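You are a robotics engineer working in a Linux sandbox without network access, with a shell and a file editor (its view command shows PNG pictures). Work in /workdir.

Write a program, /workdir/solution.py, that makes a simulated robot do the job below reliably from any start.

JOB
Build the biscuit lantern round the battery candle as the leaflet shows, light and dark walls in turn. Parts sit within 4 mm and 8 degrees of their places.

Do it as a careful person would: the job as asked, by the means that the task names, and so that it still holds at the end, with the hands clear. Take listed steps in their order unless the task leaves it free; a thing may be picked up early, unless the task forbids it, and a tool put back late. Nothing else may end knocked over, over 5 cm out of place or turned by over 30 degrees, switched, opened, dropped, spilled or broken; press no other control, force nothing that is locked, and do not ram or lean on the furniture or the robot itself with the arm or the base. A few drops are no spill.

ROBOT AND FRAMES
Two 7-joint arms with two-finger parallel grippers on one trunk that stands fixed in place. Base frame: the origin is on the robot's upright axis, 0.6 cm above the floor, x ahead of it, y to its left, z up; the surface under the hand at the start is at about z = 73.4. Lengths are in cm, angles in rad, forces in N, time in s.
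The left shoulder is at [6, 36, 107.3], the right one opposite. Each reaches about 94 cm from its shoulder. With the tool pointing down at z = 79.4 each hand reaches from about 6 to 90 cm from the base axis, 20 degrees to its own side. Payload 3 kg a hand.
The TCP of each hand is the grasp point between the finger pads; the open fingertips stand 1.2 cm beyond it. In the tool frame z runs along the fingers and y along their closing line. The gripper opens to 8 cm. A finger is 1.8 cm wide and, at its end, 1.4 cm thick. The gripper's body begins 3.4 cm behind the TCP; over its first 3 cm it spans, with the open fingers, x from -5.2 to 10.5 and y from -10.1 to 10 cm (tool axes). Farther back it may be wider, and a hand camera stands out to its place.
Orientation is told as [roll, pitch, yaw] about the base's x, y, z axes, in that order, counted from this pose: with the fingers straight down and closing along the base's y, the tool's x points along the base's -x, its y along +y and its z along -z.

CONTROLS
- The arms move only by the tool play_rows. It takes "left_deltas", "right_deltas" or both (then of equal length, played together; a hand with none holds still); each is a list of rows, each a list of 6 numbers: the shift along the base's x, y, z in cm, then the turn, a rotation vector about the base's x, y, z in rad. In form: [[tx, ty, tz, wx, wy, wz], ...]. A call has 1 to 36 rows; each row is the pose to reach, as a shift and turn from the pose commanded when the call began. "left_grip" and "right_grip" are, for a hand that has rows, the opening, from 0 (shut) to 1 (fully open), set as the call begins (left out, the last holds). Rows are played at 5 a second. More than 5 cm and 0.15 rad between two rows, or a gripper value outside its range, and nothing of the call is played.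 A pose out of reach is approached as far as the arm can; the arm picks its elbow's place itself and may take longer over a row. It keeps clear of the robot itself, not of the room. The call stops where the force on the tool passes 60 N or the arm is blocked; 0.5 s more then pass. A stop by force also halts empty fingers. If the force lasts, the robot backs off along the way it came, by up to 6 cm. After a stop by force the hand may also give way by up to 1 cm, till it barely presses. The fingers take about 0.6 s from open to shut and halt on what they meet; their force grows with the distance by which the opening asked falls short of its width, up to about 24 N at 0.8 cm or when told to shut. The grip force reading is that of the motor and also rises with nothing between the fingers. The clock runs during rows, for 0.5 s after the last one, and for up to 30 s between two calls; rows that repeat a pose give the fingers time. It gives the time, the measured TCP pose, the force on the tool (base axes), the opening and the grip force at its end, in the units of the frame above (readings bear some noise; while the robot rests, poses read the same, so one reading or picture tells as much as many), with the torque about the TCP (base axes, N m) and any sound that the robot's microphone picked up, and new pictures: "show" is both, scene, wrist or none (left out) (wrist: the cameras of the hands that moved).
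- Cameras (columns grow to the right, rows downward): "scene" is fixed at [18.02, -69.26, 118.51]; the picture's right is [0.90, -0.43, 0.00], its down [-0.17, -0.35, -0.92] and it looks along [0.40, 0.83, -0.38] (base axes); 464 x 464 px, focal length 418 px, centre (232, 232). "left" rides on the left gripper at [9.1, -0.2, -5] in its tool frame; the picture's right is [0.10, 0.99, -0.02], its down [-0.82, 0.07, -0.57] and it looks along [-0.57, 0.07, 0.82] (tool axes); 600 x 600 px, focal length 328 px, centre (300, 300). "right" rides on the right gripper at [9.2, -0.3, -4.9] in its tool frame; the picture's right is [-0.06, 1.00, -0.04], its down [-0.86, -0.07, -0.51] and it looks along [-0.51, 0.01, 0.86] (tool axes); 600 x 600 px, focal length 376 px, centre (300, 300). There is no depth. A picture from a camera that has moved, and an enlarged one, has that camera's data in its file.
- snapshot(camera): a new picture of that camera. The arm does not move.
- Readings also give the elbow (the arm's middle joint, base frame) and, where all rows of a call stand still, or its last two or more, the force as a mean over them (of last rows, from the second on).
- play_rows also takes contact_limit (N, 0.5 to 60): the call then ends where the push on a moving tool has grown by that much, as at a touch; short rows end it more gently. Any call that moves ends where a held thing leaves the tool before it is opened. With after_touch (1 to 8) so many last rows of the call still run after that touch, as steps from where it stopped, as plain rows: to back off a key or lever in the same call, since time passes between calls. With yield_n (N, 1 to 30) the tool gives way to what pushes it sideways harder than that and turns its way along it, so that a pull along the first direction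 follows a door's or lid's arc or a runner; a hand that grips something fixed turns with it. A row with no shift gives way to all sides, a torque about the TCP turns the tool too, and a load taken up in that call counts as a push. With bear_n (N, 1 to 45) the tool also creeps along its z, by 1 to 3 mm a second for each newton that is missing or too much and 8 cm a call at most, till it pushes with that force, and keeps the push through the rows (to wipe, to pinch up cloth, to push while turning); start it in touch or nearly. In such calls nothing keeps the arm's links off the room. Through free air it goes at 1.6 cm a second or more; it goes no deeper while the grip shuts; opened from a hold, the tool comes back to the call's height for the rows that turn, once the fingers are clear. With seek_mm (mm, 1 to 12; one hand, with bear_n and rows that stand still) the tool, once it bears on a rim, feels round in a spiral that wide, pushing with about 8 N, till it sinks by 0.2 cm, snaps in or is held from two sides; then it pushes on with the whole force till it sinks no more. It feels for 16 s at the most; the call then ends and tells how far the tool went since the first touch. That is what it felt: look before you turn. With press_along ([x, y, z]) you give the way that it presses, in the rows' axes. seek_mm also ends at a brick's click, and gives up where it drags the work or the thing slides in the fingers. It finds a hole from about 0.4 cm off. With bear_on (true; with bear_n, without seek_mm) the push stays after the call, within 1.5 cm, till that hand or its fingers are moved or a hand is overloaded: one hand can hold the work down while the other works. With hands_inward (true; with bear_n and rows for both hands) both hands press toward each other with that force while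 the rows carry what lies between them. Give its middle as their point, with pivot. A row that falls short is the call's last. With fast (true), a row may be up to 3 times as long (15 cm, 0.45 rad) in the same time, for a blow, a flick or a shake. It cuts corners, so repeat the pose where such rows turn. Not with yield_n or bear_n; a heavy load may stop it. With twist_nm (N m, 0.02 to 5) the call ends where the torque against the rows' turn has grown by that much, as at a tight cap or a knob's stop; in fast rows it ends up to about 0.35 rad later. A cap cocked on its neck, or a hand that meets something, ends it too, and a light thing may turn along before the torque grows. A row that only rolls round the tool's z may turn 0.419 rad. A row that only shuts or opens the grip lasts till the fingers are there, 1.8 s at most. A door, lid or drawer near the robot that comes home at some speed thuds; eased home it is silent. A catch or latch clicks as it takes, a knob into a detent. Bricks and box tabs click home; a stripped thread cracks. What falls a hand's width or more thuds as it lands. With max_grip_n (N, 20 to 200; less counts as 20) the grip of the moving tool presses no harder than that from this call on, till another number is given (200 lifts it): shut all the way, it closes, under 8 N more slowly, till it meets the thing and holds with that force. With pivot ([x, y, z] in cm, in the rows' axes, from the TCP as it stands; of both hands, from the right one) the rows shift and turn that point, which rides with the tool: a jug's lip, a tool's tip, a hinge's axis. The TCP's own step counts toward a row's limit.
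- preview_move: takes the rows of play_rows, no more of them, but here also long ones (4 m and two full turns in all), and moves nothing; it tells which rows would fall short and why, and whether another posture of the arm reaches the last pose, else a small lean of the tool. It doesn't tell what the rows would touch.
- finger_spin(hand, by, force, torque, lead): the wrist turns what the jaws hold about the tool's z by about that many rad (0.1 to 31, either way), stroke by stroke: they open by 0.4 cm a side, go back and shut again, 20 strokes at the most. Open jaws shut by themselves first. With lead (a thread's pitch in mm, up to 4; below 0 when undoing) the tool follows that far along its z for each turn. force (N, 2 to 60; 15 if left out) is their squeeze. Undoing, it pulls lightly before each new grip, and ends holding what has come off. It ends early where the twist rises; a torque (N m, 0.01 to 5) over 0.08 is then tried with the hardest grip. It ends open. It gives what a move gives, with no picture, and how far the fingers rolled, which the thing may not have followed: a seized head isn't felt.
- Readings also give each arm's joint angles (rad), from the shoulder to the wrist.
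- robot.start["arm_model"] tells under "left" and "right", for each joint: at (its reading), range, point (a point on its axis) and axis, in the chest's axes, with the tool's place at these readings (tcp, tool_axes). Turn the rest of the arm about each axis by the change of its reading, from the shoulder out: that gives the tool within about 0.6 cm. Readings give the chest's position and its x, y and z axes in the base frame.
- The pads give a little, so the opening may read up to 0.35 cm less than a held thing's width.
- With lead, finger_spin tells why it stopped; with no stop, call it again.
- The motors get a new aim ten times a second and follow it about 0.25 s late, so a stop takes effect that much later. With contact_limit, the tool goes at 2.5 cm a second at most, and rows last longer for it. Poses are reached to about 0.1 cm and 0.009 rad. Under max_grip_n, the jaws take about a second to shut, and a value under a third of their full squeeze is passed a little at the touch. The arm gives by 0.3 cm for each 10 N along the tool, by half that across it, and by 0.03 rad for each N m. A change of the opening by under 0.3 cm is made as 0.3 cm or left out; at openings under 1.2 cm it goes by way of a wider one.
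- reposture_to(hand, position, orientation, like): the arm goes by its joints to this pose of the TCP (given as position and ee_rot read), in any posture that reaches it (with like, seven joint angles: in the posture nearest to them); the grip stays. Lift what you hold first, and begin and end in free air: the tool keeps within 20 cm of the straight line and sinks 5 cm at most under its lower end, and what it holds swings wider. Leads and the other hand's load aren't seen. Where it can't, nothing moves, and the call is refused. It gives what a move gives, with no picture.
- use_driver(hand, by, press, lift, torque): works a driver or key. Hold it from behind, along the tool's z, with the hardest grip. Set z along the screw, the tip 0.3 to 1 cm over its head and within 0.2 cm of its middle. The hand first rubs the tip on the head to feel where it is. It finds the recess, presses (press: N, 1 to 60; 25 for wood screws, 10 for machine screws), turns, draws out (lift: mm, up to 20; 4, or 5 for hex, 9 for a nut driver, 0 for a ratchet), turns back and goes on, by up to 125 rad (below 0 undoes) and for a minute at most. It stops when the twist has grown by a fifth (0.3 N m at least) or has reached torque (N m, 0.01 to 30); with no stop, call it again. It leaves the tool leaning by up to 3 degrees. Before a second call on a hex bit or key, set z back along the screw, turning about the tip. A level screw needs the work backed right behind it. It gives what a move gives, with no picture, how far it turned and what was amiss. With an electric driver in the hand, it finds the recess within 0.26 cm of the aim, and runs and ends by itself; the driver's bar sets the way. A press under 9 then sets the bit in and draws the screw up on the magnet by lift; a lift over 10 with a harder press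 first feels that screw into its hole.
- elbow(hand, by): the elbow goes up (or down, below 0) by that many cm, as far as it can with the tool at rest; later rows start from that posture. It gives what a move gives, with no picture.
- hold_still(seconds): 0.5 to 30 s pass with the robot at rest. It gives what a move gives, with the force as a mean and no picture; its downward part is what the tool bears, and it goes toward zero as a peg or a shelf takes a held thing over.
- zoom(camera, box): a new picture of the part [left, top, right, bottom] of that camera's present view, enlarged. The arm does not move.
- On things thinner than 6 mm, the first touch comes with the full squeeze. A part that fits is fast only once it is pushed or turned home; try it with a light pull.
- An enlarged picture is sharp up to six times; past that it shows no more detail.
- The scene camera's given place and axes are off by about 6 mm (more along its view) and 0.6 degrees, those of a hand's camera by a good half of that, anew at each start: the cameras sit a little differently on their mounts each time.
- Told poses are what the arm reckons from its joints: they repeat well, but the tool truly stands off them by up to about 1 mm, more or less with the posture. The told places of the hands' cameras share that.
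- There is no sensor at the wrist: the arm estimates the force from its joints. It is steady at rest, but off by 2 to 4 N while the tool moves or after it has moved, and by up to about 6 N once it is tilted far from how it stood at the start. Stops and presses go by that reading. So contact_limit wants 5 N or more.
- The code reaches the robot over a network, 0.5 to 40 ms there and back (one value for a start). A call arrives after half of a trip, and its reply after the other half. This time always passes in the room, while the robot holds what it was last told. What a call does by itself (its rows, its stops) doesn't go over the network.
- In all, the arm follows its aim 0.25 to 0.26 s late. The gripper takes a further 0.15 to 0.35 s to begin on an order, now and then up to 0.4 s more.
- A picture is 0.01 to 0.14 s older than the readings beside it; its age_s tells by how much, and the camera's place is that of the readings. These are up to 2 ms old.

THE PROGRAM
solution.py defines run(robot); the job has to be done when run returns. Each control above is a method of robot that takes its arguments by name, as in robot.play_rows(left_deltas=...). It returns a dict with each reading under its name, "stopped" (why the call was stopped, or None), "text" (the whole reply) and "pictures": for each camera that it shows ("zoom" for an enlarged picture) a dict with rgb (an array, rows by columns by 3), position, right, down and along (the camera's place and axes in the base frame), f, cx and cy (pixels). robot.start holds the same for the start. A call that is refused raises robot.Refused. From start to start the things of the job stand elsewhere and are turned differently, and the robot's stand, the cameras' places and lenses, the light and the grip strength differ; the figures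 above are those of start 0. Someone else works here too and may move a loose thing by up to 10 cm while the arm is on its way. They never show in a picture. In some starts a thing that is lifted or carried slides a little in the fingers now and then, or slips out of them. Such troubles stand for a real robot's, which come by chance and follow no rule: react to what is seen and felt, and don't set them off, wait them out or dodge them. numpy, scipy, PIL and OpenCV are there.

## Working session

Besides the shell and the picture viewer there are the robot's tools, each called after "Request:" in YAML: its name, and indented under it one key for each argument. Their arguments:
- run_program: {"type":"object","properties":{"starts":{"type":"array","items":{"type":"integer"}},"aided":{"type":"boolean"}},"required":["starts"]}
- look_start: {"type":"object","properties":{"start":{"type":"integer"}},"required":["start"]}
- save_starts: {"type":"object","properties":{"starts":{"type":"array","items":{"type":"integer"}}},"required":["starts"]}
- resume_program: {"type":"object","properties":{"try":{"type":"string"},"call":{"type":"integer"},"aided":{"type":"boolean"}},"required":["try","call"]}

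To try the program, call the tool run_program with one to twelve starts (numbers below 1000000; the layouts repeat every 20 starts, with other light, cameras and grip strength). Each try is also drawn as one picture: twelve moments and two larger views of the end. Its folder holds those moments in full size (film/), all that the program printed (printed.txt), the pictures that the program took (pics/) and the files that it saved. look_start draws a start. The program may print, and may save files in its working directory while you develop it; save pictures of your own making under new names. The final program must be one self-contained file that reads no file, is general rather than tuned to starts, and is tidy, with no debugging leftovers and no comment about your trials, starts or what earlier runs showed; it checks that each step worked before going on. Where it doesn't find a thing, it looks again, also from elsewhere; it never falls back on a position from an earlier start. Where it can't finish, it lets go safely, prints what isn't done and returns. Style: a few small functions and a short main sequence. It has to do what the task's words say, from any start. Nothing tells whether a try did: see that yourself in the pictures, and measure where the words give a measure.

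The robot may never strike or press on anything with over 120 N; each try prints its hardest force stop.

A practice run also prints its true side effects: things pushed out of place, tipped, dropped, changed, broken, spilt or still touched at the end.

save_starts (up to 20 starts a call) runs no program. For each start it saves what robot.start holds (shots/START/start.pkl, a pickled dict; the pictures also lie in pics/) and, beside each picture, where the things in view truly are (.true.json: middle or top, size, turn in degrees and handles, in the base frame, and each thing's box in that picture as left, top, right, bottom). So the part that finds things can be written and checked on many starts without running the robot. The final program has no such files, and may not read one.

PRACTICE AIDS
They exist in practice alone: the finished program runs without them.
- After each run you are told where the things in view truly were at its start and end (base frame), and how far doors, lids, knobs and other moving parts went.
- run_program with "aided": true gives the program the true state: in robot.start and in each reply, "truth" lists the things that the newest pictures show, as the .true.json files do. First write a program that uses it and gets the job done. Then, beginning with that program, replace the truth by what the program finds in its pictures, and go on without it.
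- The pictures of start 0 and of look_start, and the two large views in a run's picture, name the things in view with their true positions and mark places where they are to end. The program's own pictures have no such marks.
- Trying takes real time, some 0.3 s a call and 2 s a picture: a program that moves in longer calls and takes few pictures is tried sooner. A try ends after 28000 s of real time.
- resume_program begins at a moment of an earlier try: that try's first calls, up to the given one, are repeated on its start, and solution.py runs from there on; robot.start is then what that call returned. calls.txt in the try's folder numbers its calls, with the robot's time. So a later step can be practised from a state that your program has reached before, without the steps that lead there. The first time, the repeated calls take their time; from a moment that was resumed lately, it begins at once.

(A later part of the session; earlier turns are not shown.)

Request:
run_program:
  starts: [503,516,615,602,618,607,606,600,608]

```text
start 503: the program ran to its end; ended at 1013 s after 661 calls; force stops 0; side effects: none; picture: runs/021_start503/film.png
truly, at the start (base frame, cm): battery candle middle [38.3, 35.5, 77.3], turned -114.0 degrees; star wall middle [43.0, 40.4, 79.9], turned 101.0 degrees; arch wall middle [44.3, 33.2, 79.9], turned -96.0 degrees; star wall middle [53.2, 40.7, 79.9], turned 96.0 degrees; arch wall middle [51.6, 31.4, 79.9], turned -100.0 degrees; star wall middle [63.0, 41.1, 79.9], turned 102.0 degrees; arch wall middle [59.2, 33.3, 79.9], turned 95.0 degrees; lantern roof middle [70.0, -7.4, 78.9], turned 63.0 degrees; large ring biscuit middle [71.5, 17.9, 76.2], turned 153.0 degrees; small ring biscuit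 middle [40.6, 2.4, 76.2], turned 42.0 degrees; meringue dome middle [45.2, 2.9, 76.7], turned 99.0 degrees; crescent topper middle [47.3, -8.9, 78.6], turned -103.0 degrees; lantern base middle [58.4, 16.2, 77.1], turned -84.0 degrees; wooden parts board middle [56.4, 16.0, 75.7], turned -84.0 degrees; cookie pack middle [56.3, -23.9, 78.6], turned -123.0 degrees; folded teal t-shirt middle [52.5, 65.0, 77.3], turned -82.0 degrees
truly, at the end (base frame, cm): battery candle middle [58.4, 16.3, 79.2], turned 21.0 degrees; star wall middle [61.2, 12.4, 81.8], turned -144.0 degrees; arch wall middle [55.6, 20.1, 81.8], turned -144.0 degrees; star wall middle [53.6, 15.7, 81.8], turned 96.0 degrees; arch wall middle [63.1, 16.8, 81.8], turned 95.0 degrees; star wall middle [60.3, 20.6, 81.8], turned 156.0 degrees; arch wall middle [56.4, 11.9, 81.8], turned 156.0 degrees; lantern roof middle [58.3, 16.2, 88.8], turned 157.0 degrees; large ring biscuit middle [58.3, 16.2, 87.5], turned -88.0 degrees; small ring biscuit middle [58.3, 16.2, 88.8], turned 25.0 degrees; meringue dome middle [58.3, 16.2, 90.6], turned 143.0 degrees; crescent topper middle [58.3, 16.2, 92.7], turned -85.0 degrees; cookie pack middle [49.3, -35.2, 76.3], turned -88.0 degrees; brown carton left bottom flap middle [50.9, -48.5, 75.4], turned to 0.0 degrees (shut 90.0, open 0.0); brown carton front bottom flap middle [50.9, -52.0, 74.8], turned to 0.0 degrees (shut 90.0, open 0.0); brown carton left wall middle [59.4, -47.5, 75.4], turned to 2.0 degrees (shut 90.0, open 0.0)
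truly, parts that move: brown carton left wall turns from 90 (shut) to 0 (open) degrees: 2 at the start, 2 to 2 on the way, 2 at the end; brown carton left bottom flap turns from 90 (shut) to 0 (open) degrees: 0 at the start, 0 to 0 on the way, 0 at the end; brown carton front bottom flap turns from 90 (shut) to 0 (open) degrees: 0 at the start, 0 to 0 on the way, 0 at the end
The lantern is built.

start 516: the program ran to its end; ended at 1221 s after 806 calls; force stops 0; side effects: none; picture: runs/021_start516/film.png
truly, at the start (base frame, cm): battery candle middle [68.7, -1.6, 76.6], turned -129.0 degrees; star wall middle [64.8, 25.3, 79.1], turned -109.0 degrees; arch wall middle [76.6, 36.7, 79.1], turned 88.0 degrees; star wall middle [72.3, 25.8, 79.1], turned 82.0 degrees; arch wall middle [60.6, 35.5, 79.1], turned -107.0 degrees; star wall middle [69.0, 36.5, 79.1], turned 73.0 degrees; arch wall middle [78.1, 26.9, 79.1], turned 88.0 degrees; lantern roof middle [77.4, -14.9, 78.1], turned 112.0 degrees; large ring biscuit middle [59.7, 0.9, 75.5], turned 15.0 degrees; small ring biscuit middle [63.1, -8.1, 75.5], turned -38.0 degrees; meringue dome middle [61.3, -18.5, 75.4], turned -110.0 degrees; crescent topper middle [54.2, -12.5, 77.8], turned 93.0 degrees; cookie pack middle [62.1, -27.9, 75.7], turned -96.0 degrees; cookie pack middle [55.3, -34.7, 75.7], turned -131.0 degrees
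truly, at the end (base frame, cm): battery candle middle [72.2, 11.7, 78.4], turned -114.0 degrees; star wall middle [74.3, 7.6, 80.9], turned -153.0 degrees; arch wall middle [70.1, 15.8, 80.9], turned 28.0 degrees; star wall middle [67.6, 11.8, 80.9], turned 87.0 degrees; arch wall middle [69.7, 7.8, 80.9], turned 147.0 degrees; star wall middle [74.7, 15.5, 80.9], turned -33.0 degrees; arch wall middle [76.8, 11.5, 80.9], turned 87.0 degrees; lantern roof middle [72.2, 11.6, 87.6], turned -152.0 degrees; large ring biscuit middle [72.2, 11.6, 86.4], turned -14.0 degrees; small ring biscuit middle [72.1, 11.7, 87.6], turned -37.0 degrees; meringue dome middle [72.1, 11.6, 89.3], turned 162.0 degrees; crescent topper middle [72.1, 11.6, 91.3], turned 87.0 degrees; cookie pack middle [55.3, -34.7, 75.7], turned -131.0 degrees; brown carton front bottom flap middle [57.0, -54.2, 74.2], turned to 0.0 degrees (shut 90.0, open 0.0); brown carton left bottom flap middle [59.6, -51.9, 74.8], turned to 0.0 degrees (shut 90.0, open 0.0); brown carton back bottom flap middle [46.9, -65.3, 75.1], turned to 0.0 degrees (shut 90.0, open 0.0)
truly, parts that move: brown carton front bottom flap turns from 90 (shut) to 0 (open) degrees: 0 at the start, 0 to 0 on the way, 0 at the end; brown carton left bottom flap turns from 90 (shut) to 0 (open) degrees: 0 at the start, 0 to 0 on the way, 0 at the end; brown carton back bottom flap turns from 90 (shut) to 0 (open) degrees: 0 at the start, 0 to 0 on the way, 0 at the end
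Trouble: the candle has moved
The lantern is built.

start 615: the program ran to its end; ended at 2300 s after 1339 calls; force stops 0; side effects: none; picture: runs/021_start615/film.png
truly, at the start (base frame, cm): battery candle middle [63.7, 20.0, 76.2], turned 76.0 degrees; star wall middle [75.0, 12.5, 78.8], turned -92.0 degrees; arch wall middle [68.9, 20.6, 78.8], turned 80.0 degrees; star wall middle [65.5, 10.8, 78.8], turned 93.0 degrees; arch wall middle [59.6, 21.6, 78.8], turned 88.0 degrees; star wall middle [74.0, 21.7, 78.8], turned 89.0 degrees; arch wall middle [56.9, 14.5, 78.8], turned -82.0 degrees; lantern roof middle [74.1, -19.8, 77.8], turned -170.0 degrees; large ring biscuit middle [54.5, 2.8, 75.2], turned 9.0 degrees; small ring biscuit middle [55.4, -13.6, 75.2], turned -146.0 degrees; meringue dome middle [48.1, -20.6, 75.0], turned -165.0 degrees; crescent topper middle [53.2, -30.2, 77.5], turned -47.0 degrees; lantern base middle [69.1, -3.2, 76.0], turned -92.0 degrees; wooden parts board middle [67.1, -3.1, 74.6], turned -92.0 degrees; cookie pack middle [56.9, -40.9, 75.9], turned 47.0 degrees; cookie pack middle [69.0, -40.9, 75.1], turned -114.0 degrees
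truly, at the end (base frame, cm): 
Trouble: injected
Trouble: the star wall has moved
Trouble: the star wall does not sit right
Trouble: the right arm stopped: it fell short
Trouble: injected
Trouble: the arch wall cannot be gripped where it is
Trouble: the arch wall cannot be gripped where it is
Trouble: the arch wall cannot be gripped where it is
Trouble: the arch wall cannot be gripped where it is
Trouble: the arch wall cannot be gripped where it is
Trouble: the arch wall cannot be gripped where it is
Trouble: the arch wall cannot be gripped where it is
Trouble: the arch wall cannot be gripped where it is
Trouble: the arch wall cannot be gripped where it is
Trouble: the arch wall cannot be gripped where it is
Trouble: the arch wall cannot be gripped where it is
Trouble: the arch wall cannot be gripped where it is
Not done: arch wall, roof, large ring, small ring, dome, crescent.

start 602: the program ran to its end; ended at 1180 s after 819 calls; force stops 0; side effects: none; picture: runs/021_start602/film.png
truly, at the start (base frame, cm): battery candle middle [50.8, -0.7, 76.8], turned -138.0 degrees; star wall middle [67.8, 16.3, 79.5], turned -98.0 degrees; arch wall middle [62.4, 23.8, 79.5], turned 86.0 degrees; star wall middle [61.8, 15.1, 79.5], turned 86.0 degrees; arch wall middle [54.4, 24.4, 79.5], turned -94.0 degrees; star wall middle [52.1, 14.9, 79.5], turned 91.0 degrees; arch wall middle [68.4, 24.8, 79.5], turned 85.0 degrees; lantern roof middle [67.4, -24.7, 78.4], turned 53.0 degrees; large ring biscuit middle [50.8, -19.4, 75.7], turned 56.0 degrees; small ring biscuit middle [44.5, -11.4, 75.7], turned -120.0 degrees; meringue dome middle [45.8, 18.6, 76.2], turned 38.0 degrees; crescent topper middle [46.7, -28.3, 78.1], turned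 -103.0 degrees; folded teal t-shirt middle [66.1, 47.8, 76.8], turned -93.0 degrees; lantern base middle [63.1, -1.2, 76.6], turned -94.0 degrees; folded teal t-shirt middle [66.7, 47.0, 74.8], turned -96.0 degrees; wooden parts board middle [61.1, -1.1, 75.2], turned -94.0 degrees
truly, at the end (base frame, cm): battery candle middle [63.1, -1.2, 78.7], turned -109.0 degrees; star wall middle [65.2, -5.6, 81.4], turned -153.0 degrees; arch wall middle [67.9, -1.5, 81.4], turned 87.0 degrees; star wall middle [58.3, -0.9, 81.4], turned 86.0 degrees; arch wall middle [60.4, -5.3, 81.4], turned -34.0 degrees; star wall middle [65.8, 2.7, 81.4], turned 146.0 degrees; arch wall middle [61.0, 3.0, 81.4], turned -154.0 degrees; lantern roof middle [63.1, -1.2, 88.3], turned 87.0 degrees; large ring biscuit middle [63.1, -1.3, 87.1], turned 68.0 degrees; small ring biscuit middle [63.1, -1.3, 88.4], turned -133.0 degrees; meringue dome middle [63.1, -1.3, 90.1], turned 54.0 degrees; crescent topper middle [63.1, -1.2, 92.3], turned -93.0 degrees; cookie pack middle [42.7, -50.1, 76.4], turned 67.0 degrees; cookie pack middle [45.6, -39.1, 75.5], turned -69.0 degrees; cookie pack middle [60.7, -49.7, 75.5], turned -106.0 degrees; brown carton left bottom flap middle [44.0, -63.5, 74.9], turned to 0.0 degrees (shut 90.0, open 0.0)
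truly, parts that move: brown carton left bottom flap turns from 90 (shut) to 0 (open) degrees: 0 at the start, 0 to 0 on the way, 0 at the end
Trouble: injected
The lantern is built.

start 618: the program ran to its end; ended at 1429 s after 960 calls; force stops 0; side effects: none; picture: runs/021_start618/film.png
truly, at the start (base frame, cm): battery candle middle [49.7, -12.8, 75.7], turned 175.0 degrees; star wall middle [72.7, 19.1, 78.9], turned 90.0 degrees; arch wall middle [66.6, 28.3, 78.9], turned 92.0 degrees; star wall middle [57.4, 18.7, 78.9], turned 97.0 degrees; arch wall middle [65.2, 21.0, 78.9], turned 100.0 degrees; star wall middle [71.7, 28.7, 78.9], turned 86.0 degrees; arch wall middle [56.4, 28.6, 78.9], turned 79.0 degrees; lantern roof middle [77.9, -16.9, 77.8], turned -39.0 degrees; large ring biscuit middle [53.8, -2.9, 75.2], turned 98.0 degrees; small ring biscuit middle [50.6, -25.3, 74.8], turned 39.0 degrees; meringue dome middle [56.1, -14.7, 75.7], turned -64.0 degrees; crescent topper middle [53.7, -22.2, 77.6], turned -30.0 degrees; cookie pack middle [58.2, -36.1, 77.6], turned -80.0 degrees; cookie pack middle [69.5, -43.9, 77.6], turned -83.0 degrees; lantern base middle [69.8, 3.8, 76.1], turned -88.0 degrees; wooden parts board middle [67.8, 3.7, 74.7], turned -88.0 degrees
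truly, at the end (base frame, cm): battery candle middle [69.8, 3.8, 78.2], turned -92.0 degrees; star wall middle [72.3, -0.3, 80.8], turned -148.0 degrees; arch wall middle [67.6, -0.4, 80.8], turned 152.0 degrees; star wall middle [65.1, 3.5, 80.8], turned 92.0 degrees; arch wall middle [67.4, 7.7, 80.8], turned -148.0 degrees; star wall middle [72.1, 7.9, 80.8], turned 152.0 degrees; arch wall middle [64.0, -17.8, 74.9], turned 152.0 degrees; lantern roof middle [77.9, -16.9, 77.8], turned -39.0 degrees; large ring biscuit middle [53.8, -2.9, 75.2], turned 98.0 degrees; small ring biscuit middle [50.5, -25.3, 74.8], turned 39.0 degrees; meringue dome middle [61.8, -8.5, 75.7], turned -64.0 degrees; crescent topper middle [53.7, -22.2, 77.6], turned -30.0 degrees; cookie pack middle [54.8, -46.9, 76.1], turned 95.0 degrees; cookie pack middle [58.2, -36.1, 77.6], turned -80.0 degrees; brown carton left bottom flap middle [51.7, -63.6, 74.4], turned to 0.0 degrees (shut 90.0, open 0.0); cookie pack middle [69.5, -43.9, 77.6], turned -83.0 degrees
truly, parts that move: brown carton left bottom flap turns from 90 (shut) to 0 (open) degrees: 0 at the start, 0 to 0 on the way, 0 at the end
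Trouble: injected
Not done: arch wall, roof, large ring, small ring, dome, crescent.

start 607: the program ran to its end; ended at 1097 s after 742 calls; force stops 0; side effects: none; picture: runs/021_start607/film.png
truly, at the start (base frame, cm): battery candle middle [55.1, -11.1, 76.0], turned -64.0 degrees; star wall middle [56.0, 36.5, 78.5], turned 98.0 degrees; arch wall middle [45.4, 29.6, 78.5], turned -81.0 degrees; star wall middle [59.7, 28.8, 78.5], turned -96.0 degrees; arch wall middle [46.8, 36.6, 78.5], turned -84.0 degrees; star wall middle [59.4, 36.8, 78.5], turned 93.0 degrees; arch wall middle [54.8, 30.9, 78.5], turned -82.0 degrees; lantern roof middle [69.3, -10.5, 77.4], turned 49.0 degrees; large ring biscuit middle [41.2, -0.2, 74.7], turned -79.0 degrees; small ring biscuit middle [71.9, 6.7, 75.0], turned -11.0 degrees; meringue dome middle [47.4, 22.3, 75.4], turned 103.0 degrees; crescent topper middle [45.1, -12.9, 77.2], turned -38.0 degrees; cookie pack middle [48.2, -25.9, 75.0], turned -91.0 degrees; lantern base middle [58.8, 14.4, 75.8], turned -84.0 degrees; wooden parts board middle [57.0, 14.2, 74.5], turned -84.0 degrees; cookie pack middle [50.5, -34.8, 76.0], turned 90.0 degrees
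truly, at the end (base frame, cm): battery candle middle [58.9, 14.4, 77.8], turned 58.0 degrees; star wall middle [54.4, 14.0, 80.2], turned 96.0 degrees; arch wall middle [63.3, 14.9, 80.2], turned -84.0 degrees; star wall middle [60.7, 18.5, 80.2], turned -23.0 degrees; arch wall middle [57.1, 10.3, 80.2], turned -24.0 degrees; star wall middle [61.5, 10.8, 80.2], turned -144.0 degrees; arch wall middle [56.2, 18.1, 80.2], turned 36.0 degrees; lantern roof middle [58.9, 14.5, 86.7], turned 36.0 degrees; large ring biscuit middle [59.0, 14.5, 85.6], turned -35.0 degrees; small ring biscuit middle [58.9, 14.5, 86.8], turned -59.0 degrees; meringue dome middle [58.9, 14.5, 88.4], turned 163.0 degrees; crescent topper middle [58.9, 14.5, 90.4], turned 96.0 degrees; cookie pack middle [50.5, -34.8, 76.0], turned 90.0 degrees; brown carton left bottom flap middle [54.2, -47.6, 74.3], turned to 0.0 degrees (shut 90.0, open 0.0); brown carton front bottom flap middle [53.7, -51.1, 73.6], turned to 0.0 degrees (shut 90.0, open 0.0); cookie pack middle [48.2, -25.9, 75.0], turned -91.0 degrees
truly, parts that move: brown carton left bottom flap turns from 90 (shut) to 0 (open) degrees: 0 at the start, 0 to 0 on the way, 0 at the end; brown carton front bottom flap turns from 90 (shut) to 0 (open) degrees: 0 at the start, 0 to 0 on the way, 0 at the end
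Trouble: injected
The lantern is built.

start 606: the program ran to its end; ended at 1442 s after 721 calls; force stops 0; side effects: none; picture: runs/021_start606/film.png
truly, at the start (base frame, cm): battery candle middle [82.7, -4.1, 77.6], turned 45.0 degrees; star wall middle [65.1, 9.9, 80.1], turned 93.0 degrees; arch wall middle [57.1, 20.0, 80.1], turned 85.0 degrees; star wall middle [74.3, 12.7, 80.1], turned -89.0 degrees; arch wall middle [57.1, 12.3, 80.1], turned 96.0 degrees; star wall middle [71.8, 20.5, 80.1], turned 92.0 degrees; arch wall middle [66.5, 20.8, 80.1], turned -89.0 degrees; lantern roof middle [77.5, -29.3, 79.0], turned 10.0 degrees; large ring biscuit middle [84.4, -14.7, 76.5], turned -75.0 degrees; small ring biscuit middle [50.8, -25.0, 76.2], turned 101.0 degrees; meringue dome middle [72.5, -17.4, 77.0], turned -114.0 degrees; crescent topper middle [54.3, -29.2, 78.8], turned 87.0 degrees; lantern base middle [69.5, -2.8, 77.3], turned -89.0 degrees; cookie pack middle [61.6, -41.5, 76.5], turned -101.0 degrees; folded teal t-shirt middle [67.8, 46.2, 77.7], turned -87.0 degrees; wooden parts board middle [67.6, -2.9, 76.0], turned -89.0 degrees
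truly, at the end (base frame, cm): battery candle middle [69.5, -2.9, 79.4], turned 58.0 degrees; star wall middle [64.9, -3.0, 81.9], turned 92.0 degrees; arch wall middle [57.1, 20.0, 80.1], turned 85.0 degrees; star wall middle [71.7, 1.1, 81.9], turned -28.0 degrees; arch wall middle [57.1, 12.3, 80.1], turned 96.0 degrees; star wall middle [69.7, 20.8, 78.6], turned 91.0 degrees; arch wall middle [66.0, 20.8, 80.1], turned -89.0 degrees; lantern roof middle [77.5, -29.3, 79.0], turned 10.0 degrees; large ring biscuit middle [84.5, -14.7, 76.5], turned -75.0 degrees; small ring biscuit middle [50.8, -25.0, 76.2], turned 101.0 degrees; meringue dome middle [72.5, -17.4, 77.0], turned -114.0 degrees; crescent topper middle [54.3, -29.2, 78.8], turned 87.0 degrees; cookie pack middle [55.0, -53.3, 76.5], turned -85.0 degrees; cookie pack middle [61.6, -41.5, 76.5], turned -101.0 degrees; folded teal t-shirt middle [67.8, 46.2, 77.7], turned -87.0 degrees; cookie pack middle [67.3, -52.1, 77.6], turned 153.0 degrees
Trouble: injected
Trouble: no star wall was found
Trouble: the star wall cannot be gripped where it is
Trouble: no star wall was found
Trouble: no star wall was found
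Trouble: no star wall was found
Trouble: no star wall was found
Trouble: no star wall was found
Trouble: no star wall was found
Trouble: no star wall was found
Trouble: no star wall was found
Trouble: no star wall was found
Trouble: no star wall was found
Not done: star wall, arch wall, arch wall, arch wall, roof, large ring, small ring, dome, crescent.

start 600: the program ran to its end; ended at 1147 s after 757 calls; force stops 0; side effects: none; picture: runs/021_start600/film.png
truly, at the start (base frame, cm): battery candle middle [51.1, -8.3, 76.4], turned 148.0 degrees; star wall middle [61.9, 33.8, 79.0], turned -96.0 degrees; arch wall middle [55.2, 32.8, 79.0], turned -93.0 degrees; star wall middle [70.6, 23.1, 79.0], turned -93.0 degrees; arch wall middle [52.6, 22.8, 79.0], turned 103.0 degrees; star wall middle [69.7, 34.0, 79.0], turned 82.0 degrees; arch wall middle [60.7, 21.3, 79.0], turned -75.0 degrees; lantern roof middle [69.7, -15.9, 77.9], turned -80.0 degrees; large ring biscuit middle [47.8, 8.9, 75.3], turned 8.0 degrees; small ring biscuit middle [42.5, -19.8, 74.9], turned -104.0 degrees; meringue dome middle [77.4, 0.8, 75.7], turned 79.0 degrees; crescent topper middle [46.1, -17.2, 77.7], turned 38.0 degrees; cookie pack middle [52.2, -31.3, 75.2], turned -82.0 degrees; cookie pack middle [68.5, -31.1, 75.2], turned -93.0 degrees; folded teal t-shirt middle [66.4, 56.3, 76.4], turned -92.0 degrees; cookie pack middle [57.6, -41.8, 75.2], turned -87.0 degrees
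truly, at the end (base frame, cm): battery candle middle [64.3, 7.3, 78.3], turned -167.0 degrees; star wall middle [66.5, 3.0, 80.9], turned -152.0 degrees; arch wall middle [61.7, 3.2, 80.9], turned -32.0 degrees; star wall middle [59.5, 7.4, 80.9], turned -92.0 degrees; arch wall middle [62.1, 11.5, 80.9], turned -152.0 degrees; star wall middle [66.9, 11.3, 80.9], turned -32.0 degrees; arch wall middle [69.1, 7.1, 80.9], turned -93.0 degrees; lantern roof middle [64.3, 7.2, 87.9], turned -32.0 degrees; large ring biscuit middle [64.3, 7.3, 86.7], turned 9.0 degrees; small ring biscuit middle [64.3, 7.2, 88.0], turned 119.0 degrees; meringue dome middle [64.3, 7.2, 89.7], turned 36.0 degrees; crescent topper middle [64.3, 7.1, 91.9], turned 88.0 degrees; cookie pack middle [45.9, -40.9, 75.2], turned -89.0 degrees; brown carton left bottom flap middle [43.7, -56.2, 74.5], turned to 0.0 degrees (shut 90.0, open 0.0); cookie pack middle [57.6, -41.8, 75.2], turned -87.0 degrees; cookie pack middle [52.2, -31.3, 75.2], turned -82.0 degrees
truly, parts that move: brown carton left bottom flap turns from 90 (shut) to 0 (open) degrees: 0 at the start, 0 to 0 on the way, 0 at the end
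Trouble: injected
The lantern is built.

start 608: the program ran to its end; ended at 1160 s after 761 calls; force stops 0; side effects: none; picture: runs/021_start608/film.png
truly, at the start (base frame, cm): battery candle middle [85.4, 26.0, 77.0], turned 62.0 degrees; star wall middle [61.4, 33.4, 79.6], turned -105.0 degrees; arch wall middle [69.9, 29.3, 79.6], turned -81.0 degrees; star wall middle [72.7, 40.2, 79.6], turned -84.0 degrees; arch wall middle [77.0, 33.0, 79.6], turned 81.0 degrees; star wall middle [79.0, 40.3, 79.6], turned 91.0 degrees; arch wall middle [65.2, 39.7, 79.6], turned -86.0 degrees; lantern roof middle [76.3, -3.1, 78.5], turned 146.0 degrees; large ring biscuit middle [55.8, 29.5, 76.0], turned -175.0 degrees; small ring biscuit middle [64.0, -9.5, 76.0], turned 118.0 degrees; meringue dome middle [59.3, 39.3, 76.4], turned 84.0 degrees; crescent topper middle [60.4, -7.4, 78.3], turned 90.0 degrees; cookie pack middle [65.0, -21.6, 76.0], turned -87.0 degrees; cookie pack middle [59.4, -34.6, 76.0], turned -90.0 degrees; folded teal t-shirt middle [72.7, 65.0, 77.1], turned -88.0 degrees; wooden parts board middle [72.2, 15.9, 75.4], turned -89.0 degrees
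truly, at the end (base frame, cm): battery candle middle [74.2, 15.9, 78.9], turned 122.0 degrees; star wall middle [69.5, 15.9, 81.4], turned 91.0 degrees; arch wall middle [78.9, 16.0, 81.4], turned -88.0 degrees; star wall middle [76.5, 20.0, 81.4], turned -29.0 degrees; arch wall middle [71.8, 19.9, 81.4], turned 32.0 degrees; star wall middle [76.6, 12.0, 81.4], turned 31.0 degrees; arch wall middle [72.0, 11.9, 81.4], turned -29.0 degrees; lantern roof middle [74.2, 16.0, 88.2], turned 152.0 degrees; large ring biscuit middle [74.3, 16.0, 87.0], turned 171.0 degrees; small ring biscuit middle [74.2, 16.0, 88.3], turned 121.0 degrees; meringue dome middle [74.3, 16.0, 90.0], turned 56.0 degrees; crescent topper middle [74.2, 15.9, 92.0], turned -89.0 degrees; cookie pack middle [59.4, -34.6, 76.0], turned -90.0 degrees; brown carton left bottom flap middle [61.0, -47.8, 75.2], turned to 0.0 degrees (shut 90.0, open 0.0); brown carton front bottom flap middle [60.7, -51.3, 74.5], turned to 0.0 degrees (shut 90.0, open 0.0); brown carton left wall middle [69.5, -47.6, 75.2], turned to 2.0 degrees (shut 90.0, open 0.0)
truly, parts that move: brown carton left bottom flap turns from 90 (shut) to 0 (open) degrees: 0 at the start, 0 to 0 on the way, 0 at the end; brown carton front bottom flap turns from 90 (shut) to 0 (open) degrees: 0 at the start, 0 to 0 on the way, 0 at the end; brown carton left wall turns from 90 (shut) to 0 (open) degrees: 2 at the start, 2 to 2 on the way, 2 at the end; brown carton back bottom flap turns from 90 (shut) to 0 (open) degrees: 0 at the start, 0 to 0 on the way, 0 at the end
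Trouble: injected
Trouble: the crescent has moved
The lantern is built.
```

```bash
cd /workdir; f(){ grep -A400 -m1 INJECT runs/021_start$1/log.txt | grep "TROUBLE\|SEATED\|PINCH\|INJECT\|UPSIDE" | head -$2 | cut -c1-130; }; f 618 40; grep -A120 -m1 INJECT runs/021_start618/log.txt | grep "plan\|survey" | uniq -f2 | head -14 | cut -c1-200; grep "survey#" runs/021_start606/log.txt | sed -n 2,3p | cut -c1-60;  grep "survey#" runs/021_start615/log.txt | cut -c1-40 | tr '\n' ' '
```

```text
 427.2 c275 INJECT DROP arch wall drop
 431.8 c279 TROUBLE injected
 530.3 c337 PINCH 0.59 0.58 2.8 True 9s
 548.4 c352 SEATED arch wall [0.06 0.08 0.01 | 0.8 -0.0 -1.5]
 578.6 c367 UPSIDE_DOWN False
 614.4 c393 PINCH 4.50 4.4 2.2 True 23s
 629.6 c409 SEATED arch wall [0.05 -0.05 0.00 | 0.1 -0.8 -0.7]
 644.7 c416 UPSIDE_DOWN False
 674.9 c435 PINCH 4.50 4.44 1.4 True 15s
 690.2 c451 SEATED arch wall [-0.06 -0.03 -0.01 | -0.1 0.0 -0.8]
 711.8 c461 UPSIDE_DOWN False
 748.7 c487 PINCH 4.50 4.4 2.5 True 23s
 765.8 c503 SEATED arch wall [-0.08 0.00 -0.07 | 0.2 0.7 0.9]
 786.8 c513 UPSIDE_DOWN False
 827.1 c539 PINCH 4.50 4.4 1.8 True 23s
 842.9 c555 SEATED arch wall [-0.06 -0.08 0.19 | 0.2 0.0 -0.6]
 857.3 c562 UPSIDE_DOWN False
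 894.5 c588 PINCH 4.50 4.4 2.5 True 23s
 911.5 c604 SEATED arch wall [0.11 0.03 -0.02 | -0.2 -0.2 -0.2]
 930.8 c613 UPSIDE_DOWN False
 970.6 c636 PINCH 3.50 3.37 2.2 True 16s
 981.8 c652 SEATED dome [0.02 0.02 -0.03 | 0.0 0.1 -0.1]
 997.6 c660 UPSIDE_DOWN False
1040.1 c686 PINCH 4.50 4.4 2.0 True 23s
1056.1 c702 SEATED arch wall [-0.06 -0.07 -0.02 | -0.0 -0.2 -0.7]
1073.5 c710 UPSIDE_DOWN False
1112.5 c736 PINCH 4.50 4.4 2.1 True 23s
1130.3 c752 SEATED arch wall [-0.15 -0.02 -0.12 | 0.5 0.2 -0.1]
1149.0 c760 UPSIDE_DOWN False
1186.5 c786 PINCH 4.50 4.4 2.7 True 23s
1201.3 c802 SEATED arch wall [-0.00 -0.07 0.05 | -0.0 -0.4 0.6]
1216.8 c809 UPSIDE_DOWN False
1255.6 c835 PINCH 4.50 4.4 2.2 True 23s
1270.4 c851 SEATED arch wall [-0.10 -0.04 0.01 | 0.2 0.5 -1.1]
1287.4 c859 UPSIDE_DOWN False
1324.4 c885 PINCH 4.50 4.4 2.2 True 23s
 482.6 c315 survey#100 [('dome', 56.1, -14.7, 75.7, 0), ('large', 53.9, -2.9, 75.2, 1), ('roof', 78.0, -16.9, 77.8, 0), ('small', 50.6, -25.3, 74.8, 25), ('cresc', 53.7, -22.2, 77.6, 0), ('arch ', 60.
 482.6 c315 plan arch wall None 0.2s
 482.6 c315 plan arch wall cost -0.04 left [65.22 21.01 82.3  -0.   -0.    0.   -1.4 ] [67.37  7.76 84.01 -0.   -0.    0.    0.56] 0.1s
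 503.3 c319 plan arch wall cost -0.03 left [65.23 21.02 82.18 -0.   -0.    0.   -1.41] [67.37  7.76 84.01 -0.   -0.    0.    0.56] 0.1s
 550.5 c353 plan arch wall None 0.2s
 578.6 c367 plan arch wall cost 2.80 left [61.96 27.3  76.19 -0.    0.18  0.   -0.24] [ 65.65 -12.45  75.65  -0.     0.     0.    -1.02] 0.2s
 578.6 c367 plan arch wall None 0.3s
 578.6 c367 plan arch wall cost 4.75 right [ 66.53 -13.8   76.17   0.52   0.32  -0.    -1.02] [ 64.96 -12.5   81.95   0.96   0.03  -0.     1.6 ] 0.4s
 631.4 c410 plan arch wall None 0.3s
 644.7 c416 plan arch wall cost 2.60 right [ 65.68 -12.59  75.88   0.    -0.     0.     2.11] [55.1   9.92 75.97  0.    0.   -0.    0.55] 0.2s
 644.7 c416 plan arch wall None 0.3s
 644.7 c416 plan arch wall cost 4.64 left [53.84  9.15 76.15  0.41 -0.67  0.   -2.59] [55.77 11.85 81.95 -0.67 -0.41  0.   -1.02] 0.4s
 692.0 c452 plan arch wall None 0.3s
 711.8 c461 plan arch wall None 0.4s
 249.0 c161 survey#24 [('small', 50.8, -25.0, 76.3, 28), ('r
 285.1 c169 survey#25 [(3,)] MISSING ['star wall']
  86.4 c52 survey#1 [('small', 55.4, -13  345.4 c231 survey#32 [('small', 55.4, -  379.4 c239 survey#33 [('star ', 70.1, 1  788.0 c481 survey#95 [('small', 55.4, - 1205.5 c729 survey#132 [('roof', 74.2, - 1308.6 c797 survey#140 [('star ', 55.2,  1336.1 c803 survey#141 [(3,)] MISSING [' 1353.4 c811 survey#142 [('arch ', 62.5,  1500.0 c913 survey#165 [('small', 61.2,  1676.3 c1019 survey#205 [('small', 61.2, 1736.5 c1050 survey#207 [('small', 61.2, 1796.2 c1080 survey#209 [('small', 61.2, 1854.8 c1111 survey#211 [('roof', 74.2,  1912.1 c1141 survey#213 [('small', 61.2, 1970.8 c1172 survey#215 [('roof', 74.2,  2029.5 c1202 survey#217 [('roof', 74.2,  2088.2 c1233 survey#219 [('roof', 74.2,  2143.1 c1263 survey#221 [('small', 61.2, 2200.3 c1294 survey#223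 [('roof', 74.1,  2258.4 c1324 survey#225 [('small', 61.1, 
```

```bash
cd /workdir && grep "^ 578.6\|^ 644.7\|^ 711.8" runs/021_start618/log.txt | uniq -c -f2 -w22 | cut -c1-200; grep -A1 -B1 "TROUBLE\|INJECT" runs/021_start615/log.txt | grep -v None | cut -c1-330 | head -24;  OMP_NUM_THREADS=1 python3 show.py 21:606 24 25
```

```text
      1  578.6 c367    fit#121 arch wall q0.84 col0.64 n1 [-0.02 0.02 0.01 | -0.2 0.2 0.0] 
      1  578.6 c367 UPSIDE_DOWN False
      4  578.6 c367 plan arch wall None 0.2s
      1  578.6 c367 plan arch wall cost 2.80 left [61.96 27.3  76.19 -0.    0.18  0.   -0.24] [ 65.65 -12.45  75.65  -0.     0.     0.    -1.02] 0.2s
      1  578.6 c367 plan arch wall None 0.3s
      1  578.6 c367 plan arch wall cost 4.75 right [ 66.53 -13.8   76.17   0.52   0.32  -0.    -1.02] [ 64.96 -12.5   81.95   0.96   0.03  -0.     1.6 ] 0.4s
      1  644.7 c416    fit#128 arch wall q0.91 col0.63 n1 [-0.05 -0.02 -0.04 | 0.4 -0.6 0.0] 
      1  644.7 c416 UPSIDE_DOWN False
     10  644.7 c416 plan arch wall None 0.3s
      1  644.7 c416 plan arch wall cost 2.60 right [ 65.68 -12.59  75.88   0.    -0.     0.     2.11] [55.1   9.92 75.97  0.    0.   -0.    0.55] 0.2s
      1  644.7 c416 plan arch wall None 0.3s
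      1  644.7 c416 plan arch wall cost 4.64 left [53.84  9.15 76.15  0.41 -0.67  0.   -2.59] [55.77 11.85 81.95 -0.67 -0.41  0.   -1.02] 0.4s
      1  711.8 c461    fit#135 arch wall q0.88 col0.59 n1 [-0.07 0.00 -0.04 | -1.5 -1.2 0.1] 
      1  711.8 c461 UPSIDE_DOWN False
      6  711.8 c461 plan arch wall None 0.4s
      1  711.8 c461 plan arch wall cost 2.66 left [53.75  9.2  75.95 -0.01 -0.01  0.    0.56] [ 61.86 -11.31  76.03   0.     0.    -0.     0.03] 0.2s
      2  711.8 c461 plan arch wall None 0.3s
      1  711.8 c461 plan arch wall cost 2.66 left [53.75  9.2  75.95 -0.01 -0.01  0.    0.56] [ 64.04 -16.16  76.03   0.    -0.     0.    -1.54] 0.2s
      1  711.8 c461 plan arch wall None 0.3s
      1  711.8 c461 plan arch wall cost 4.59 right [ 64.07 -16.16  76.17  -0.61  -0.02   0.     1.6 ] [ 64.96 -12.5   81.95   0.96   0.03  -0.     1.6 ] 0.5s
 291.4 c191 PINCH 0.59 0.58 2.1 True 9s
 293.0 c192 INJECT DROP star wall drop
 297.7 c196 TROUBLE injected
 307.8 c206   feel 0.96 0.1
--
 750.5 c455    fit#94 star wall q0.07 col0.40 n1 [-0.06 -0.35 0.08 | 0.3 0.6 3.3] FAIL
 750.5 c455 TROUBLE the star wall has moved
--
1166.6 c704 NOT SEATED star wall [-0.00 0.00 0.00 | 0.0 0.0 -0.0]
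1166.6 c704 TROUBLE the star wall does not sit right
--
1282.2 c772   TEXT ['right hand out of reach, approached as far as the arm can: row 8 (row 8: joint 5, 6 at its end (1 is at the shoulder); short by 0.5 cm and 0.052 rad)', "right joints allow a turn about the tool's z of: [0.175, -5.411]"] [54.93 -6.81 90.79  0.34 -0.21  0.    1.42] [0.304, 0.541, 0.143, 1.721, -2.864, -0.569, 
1282.2 c772 TROUBLE the right arm stopped: it fell short
1286.4 c775   play right {} miss [0.41 0.28 1.02 | 0.6 -0.1 0.3] gap 8.0 0.1 F [ 1.4 -1.  -3.2] it fell short
--
1439.0 c871 PINCH 0.59 0.58 2.7 True 9s
1440.5 c872 INJECT DROP arch wall edge
1457.8 c879 TROUBLE injected
1471.0 c891   feel 0.96 0.1
--
1640.1 c995 TROUBLE the arch wall cannot be gripped where it is
1676.3 c1019 survey#205 [('small', 61.2, -20.0, 75.2, 0), ('roof', 74.2, -19.6, 77.7, 0), ('dome', 48.0, -20.6, 75.1, 28), ('large', 54.5, 2.9, 75.2, 1), ('cresc', 53.3, -30.1, 77.5, 0), ('arch ', 54.3, -5.3, 74.8, 89), (8,)]  []
--
1699.1 c1025 TROUBLE the arch wall cannot be gripped where it is
```

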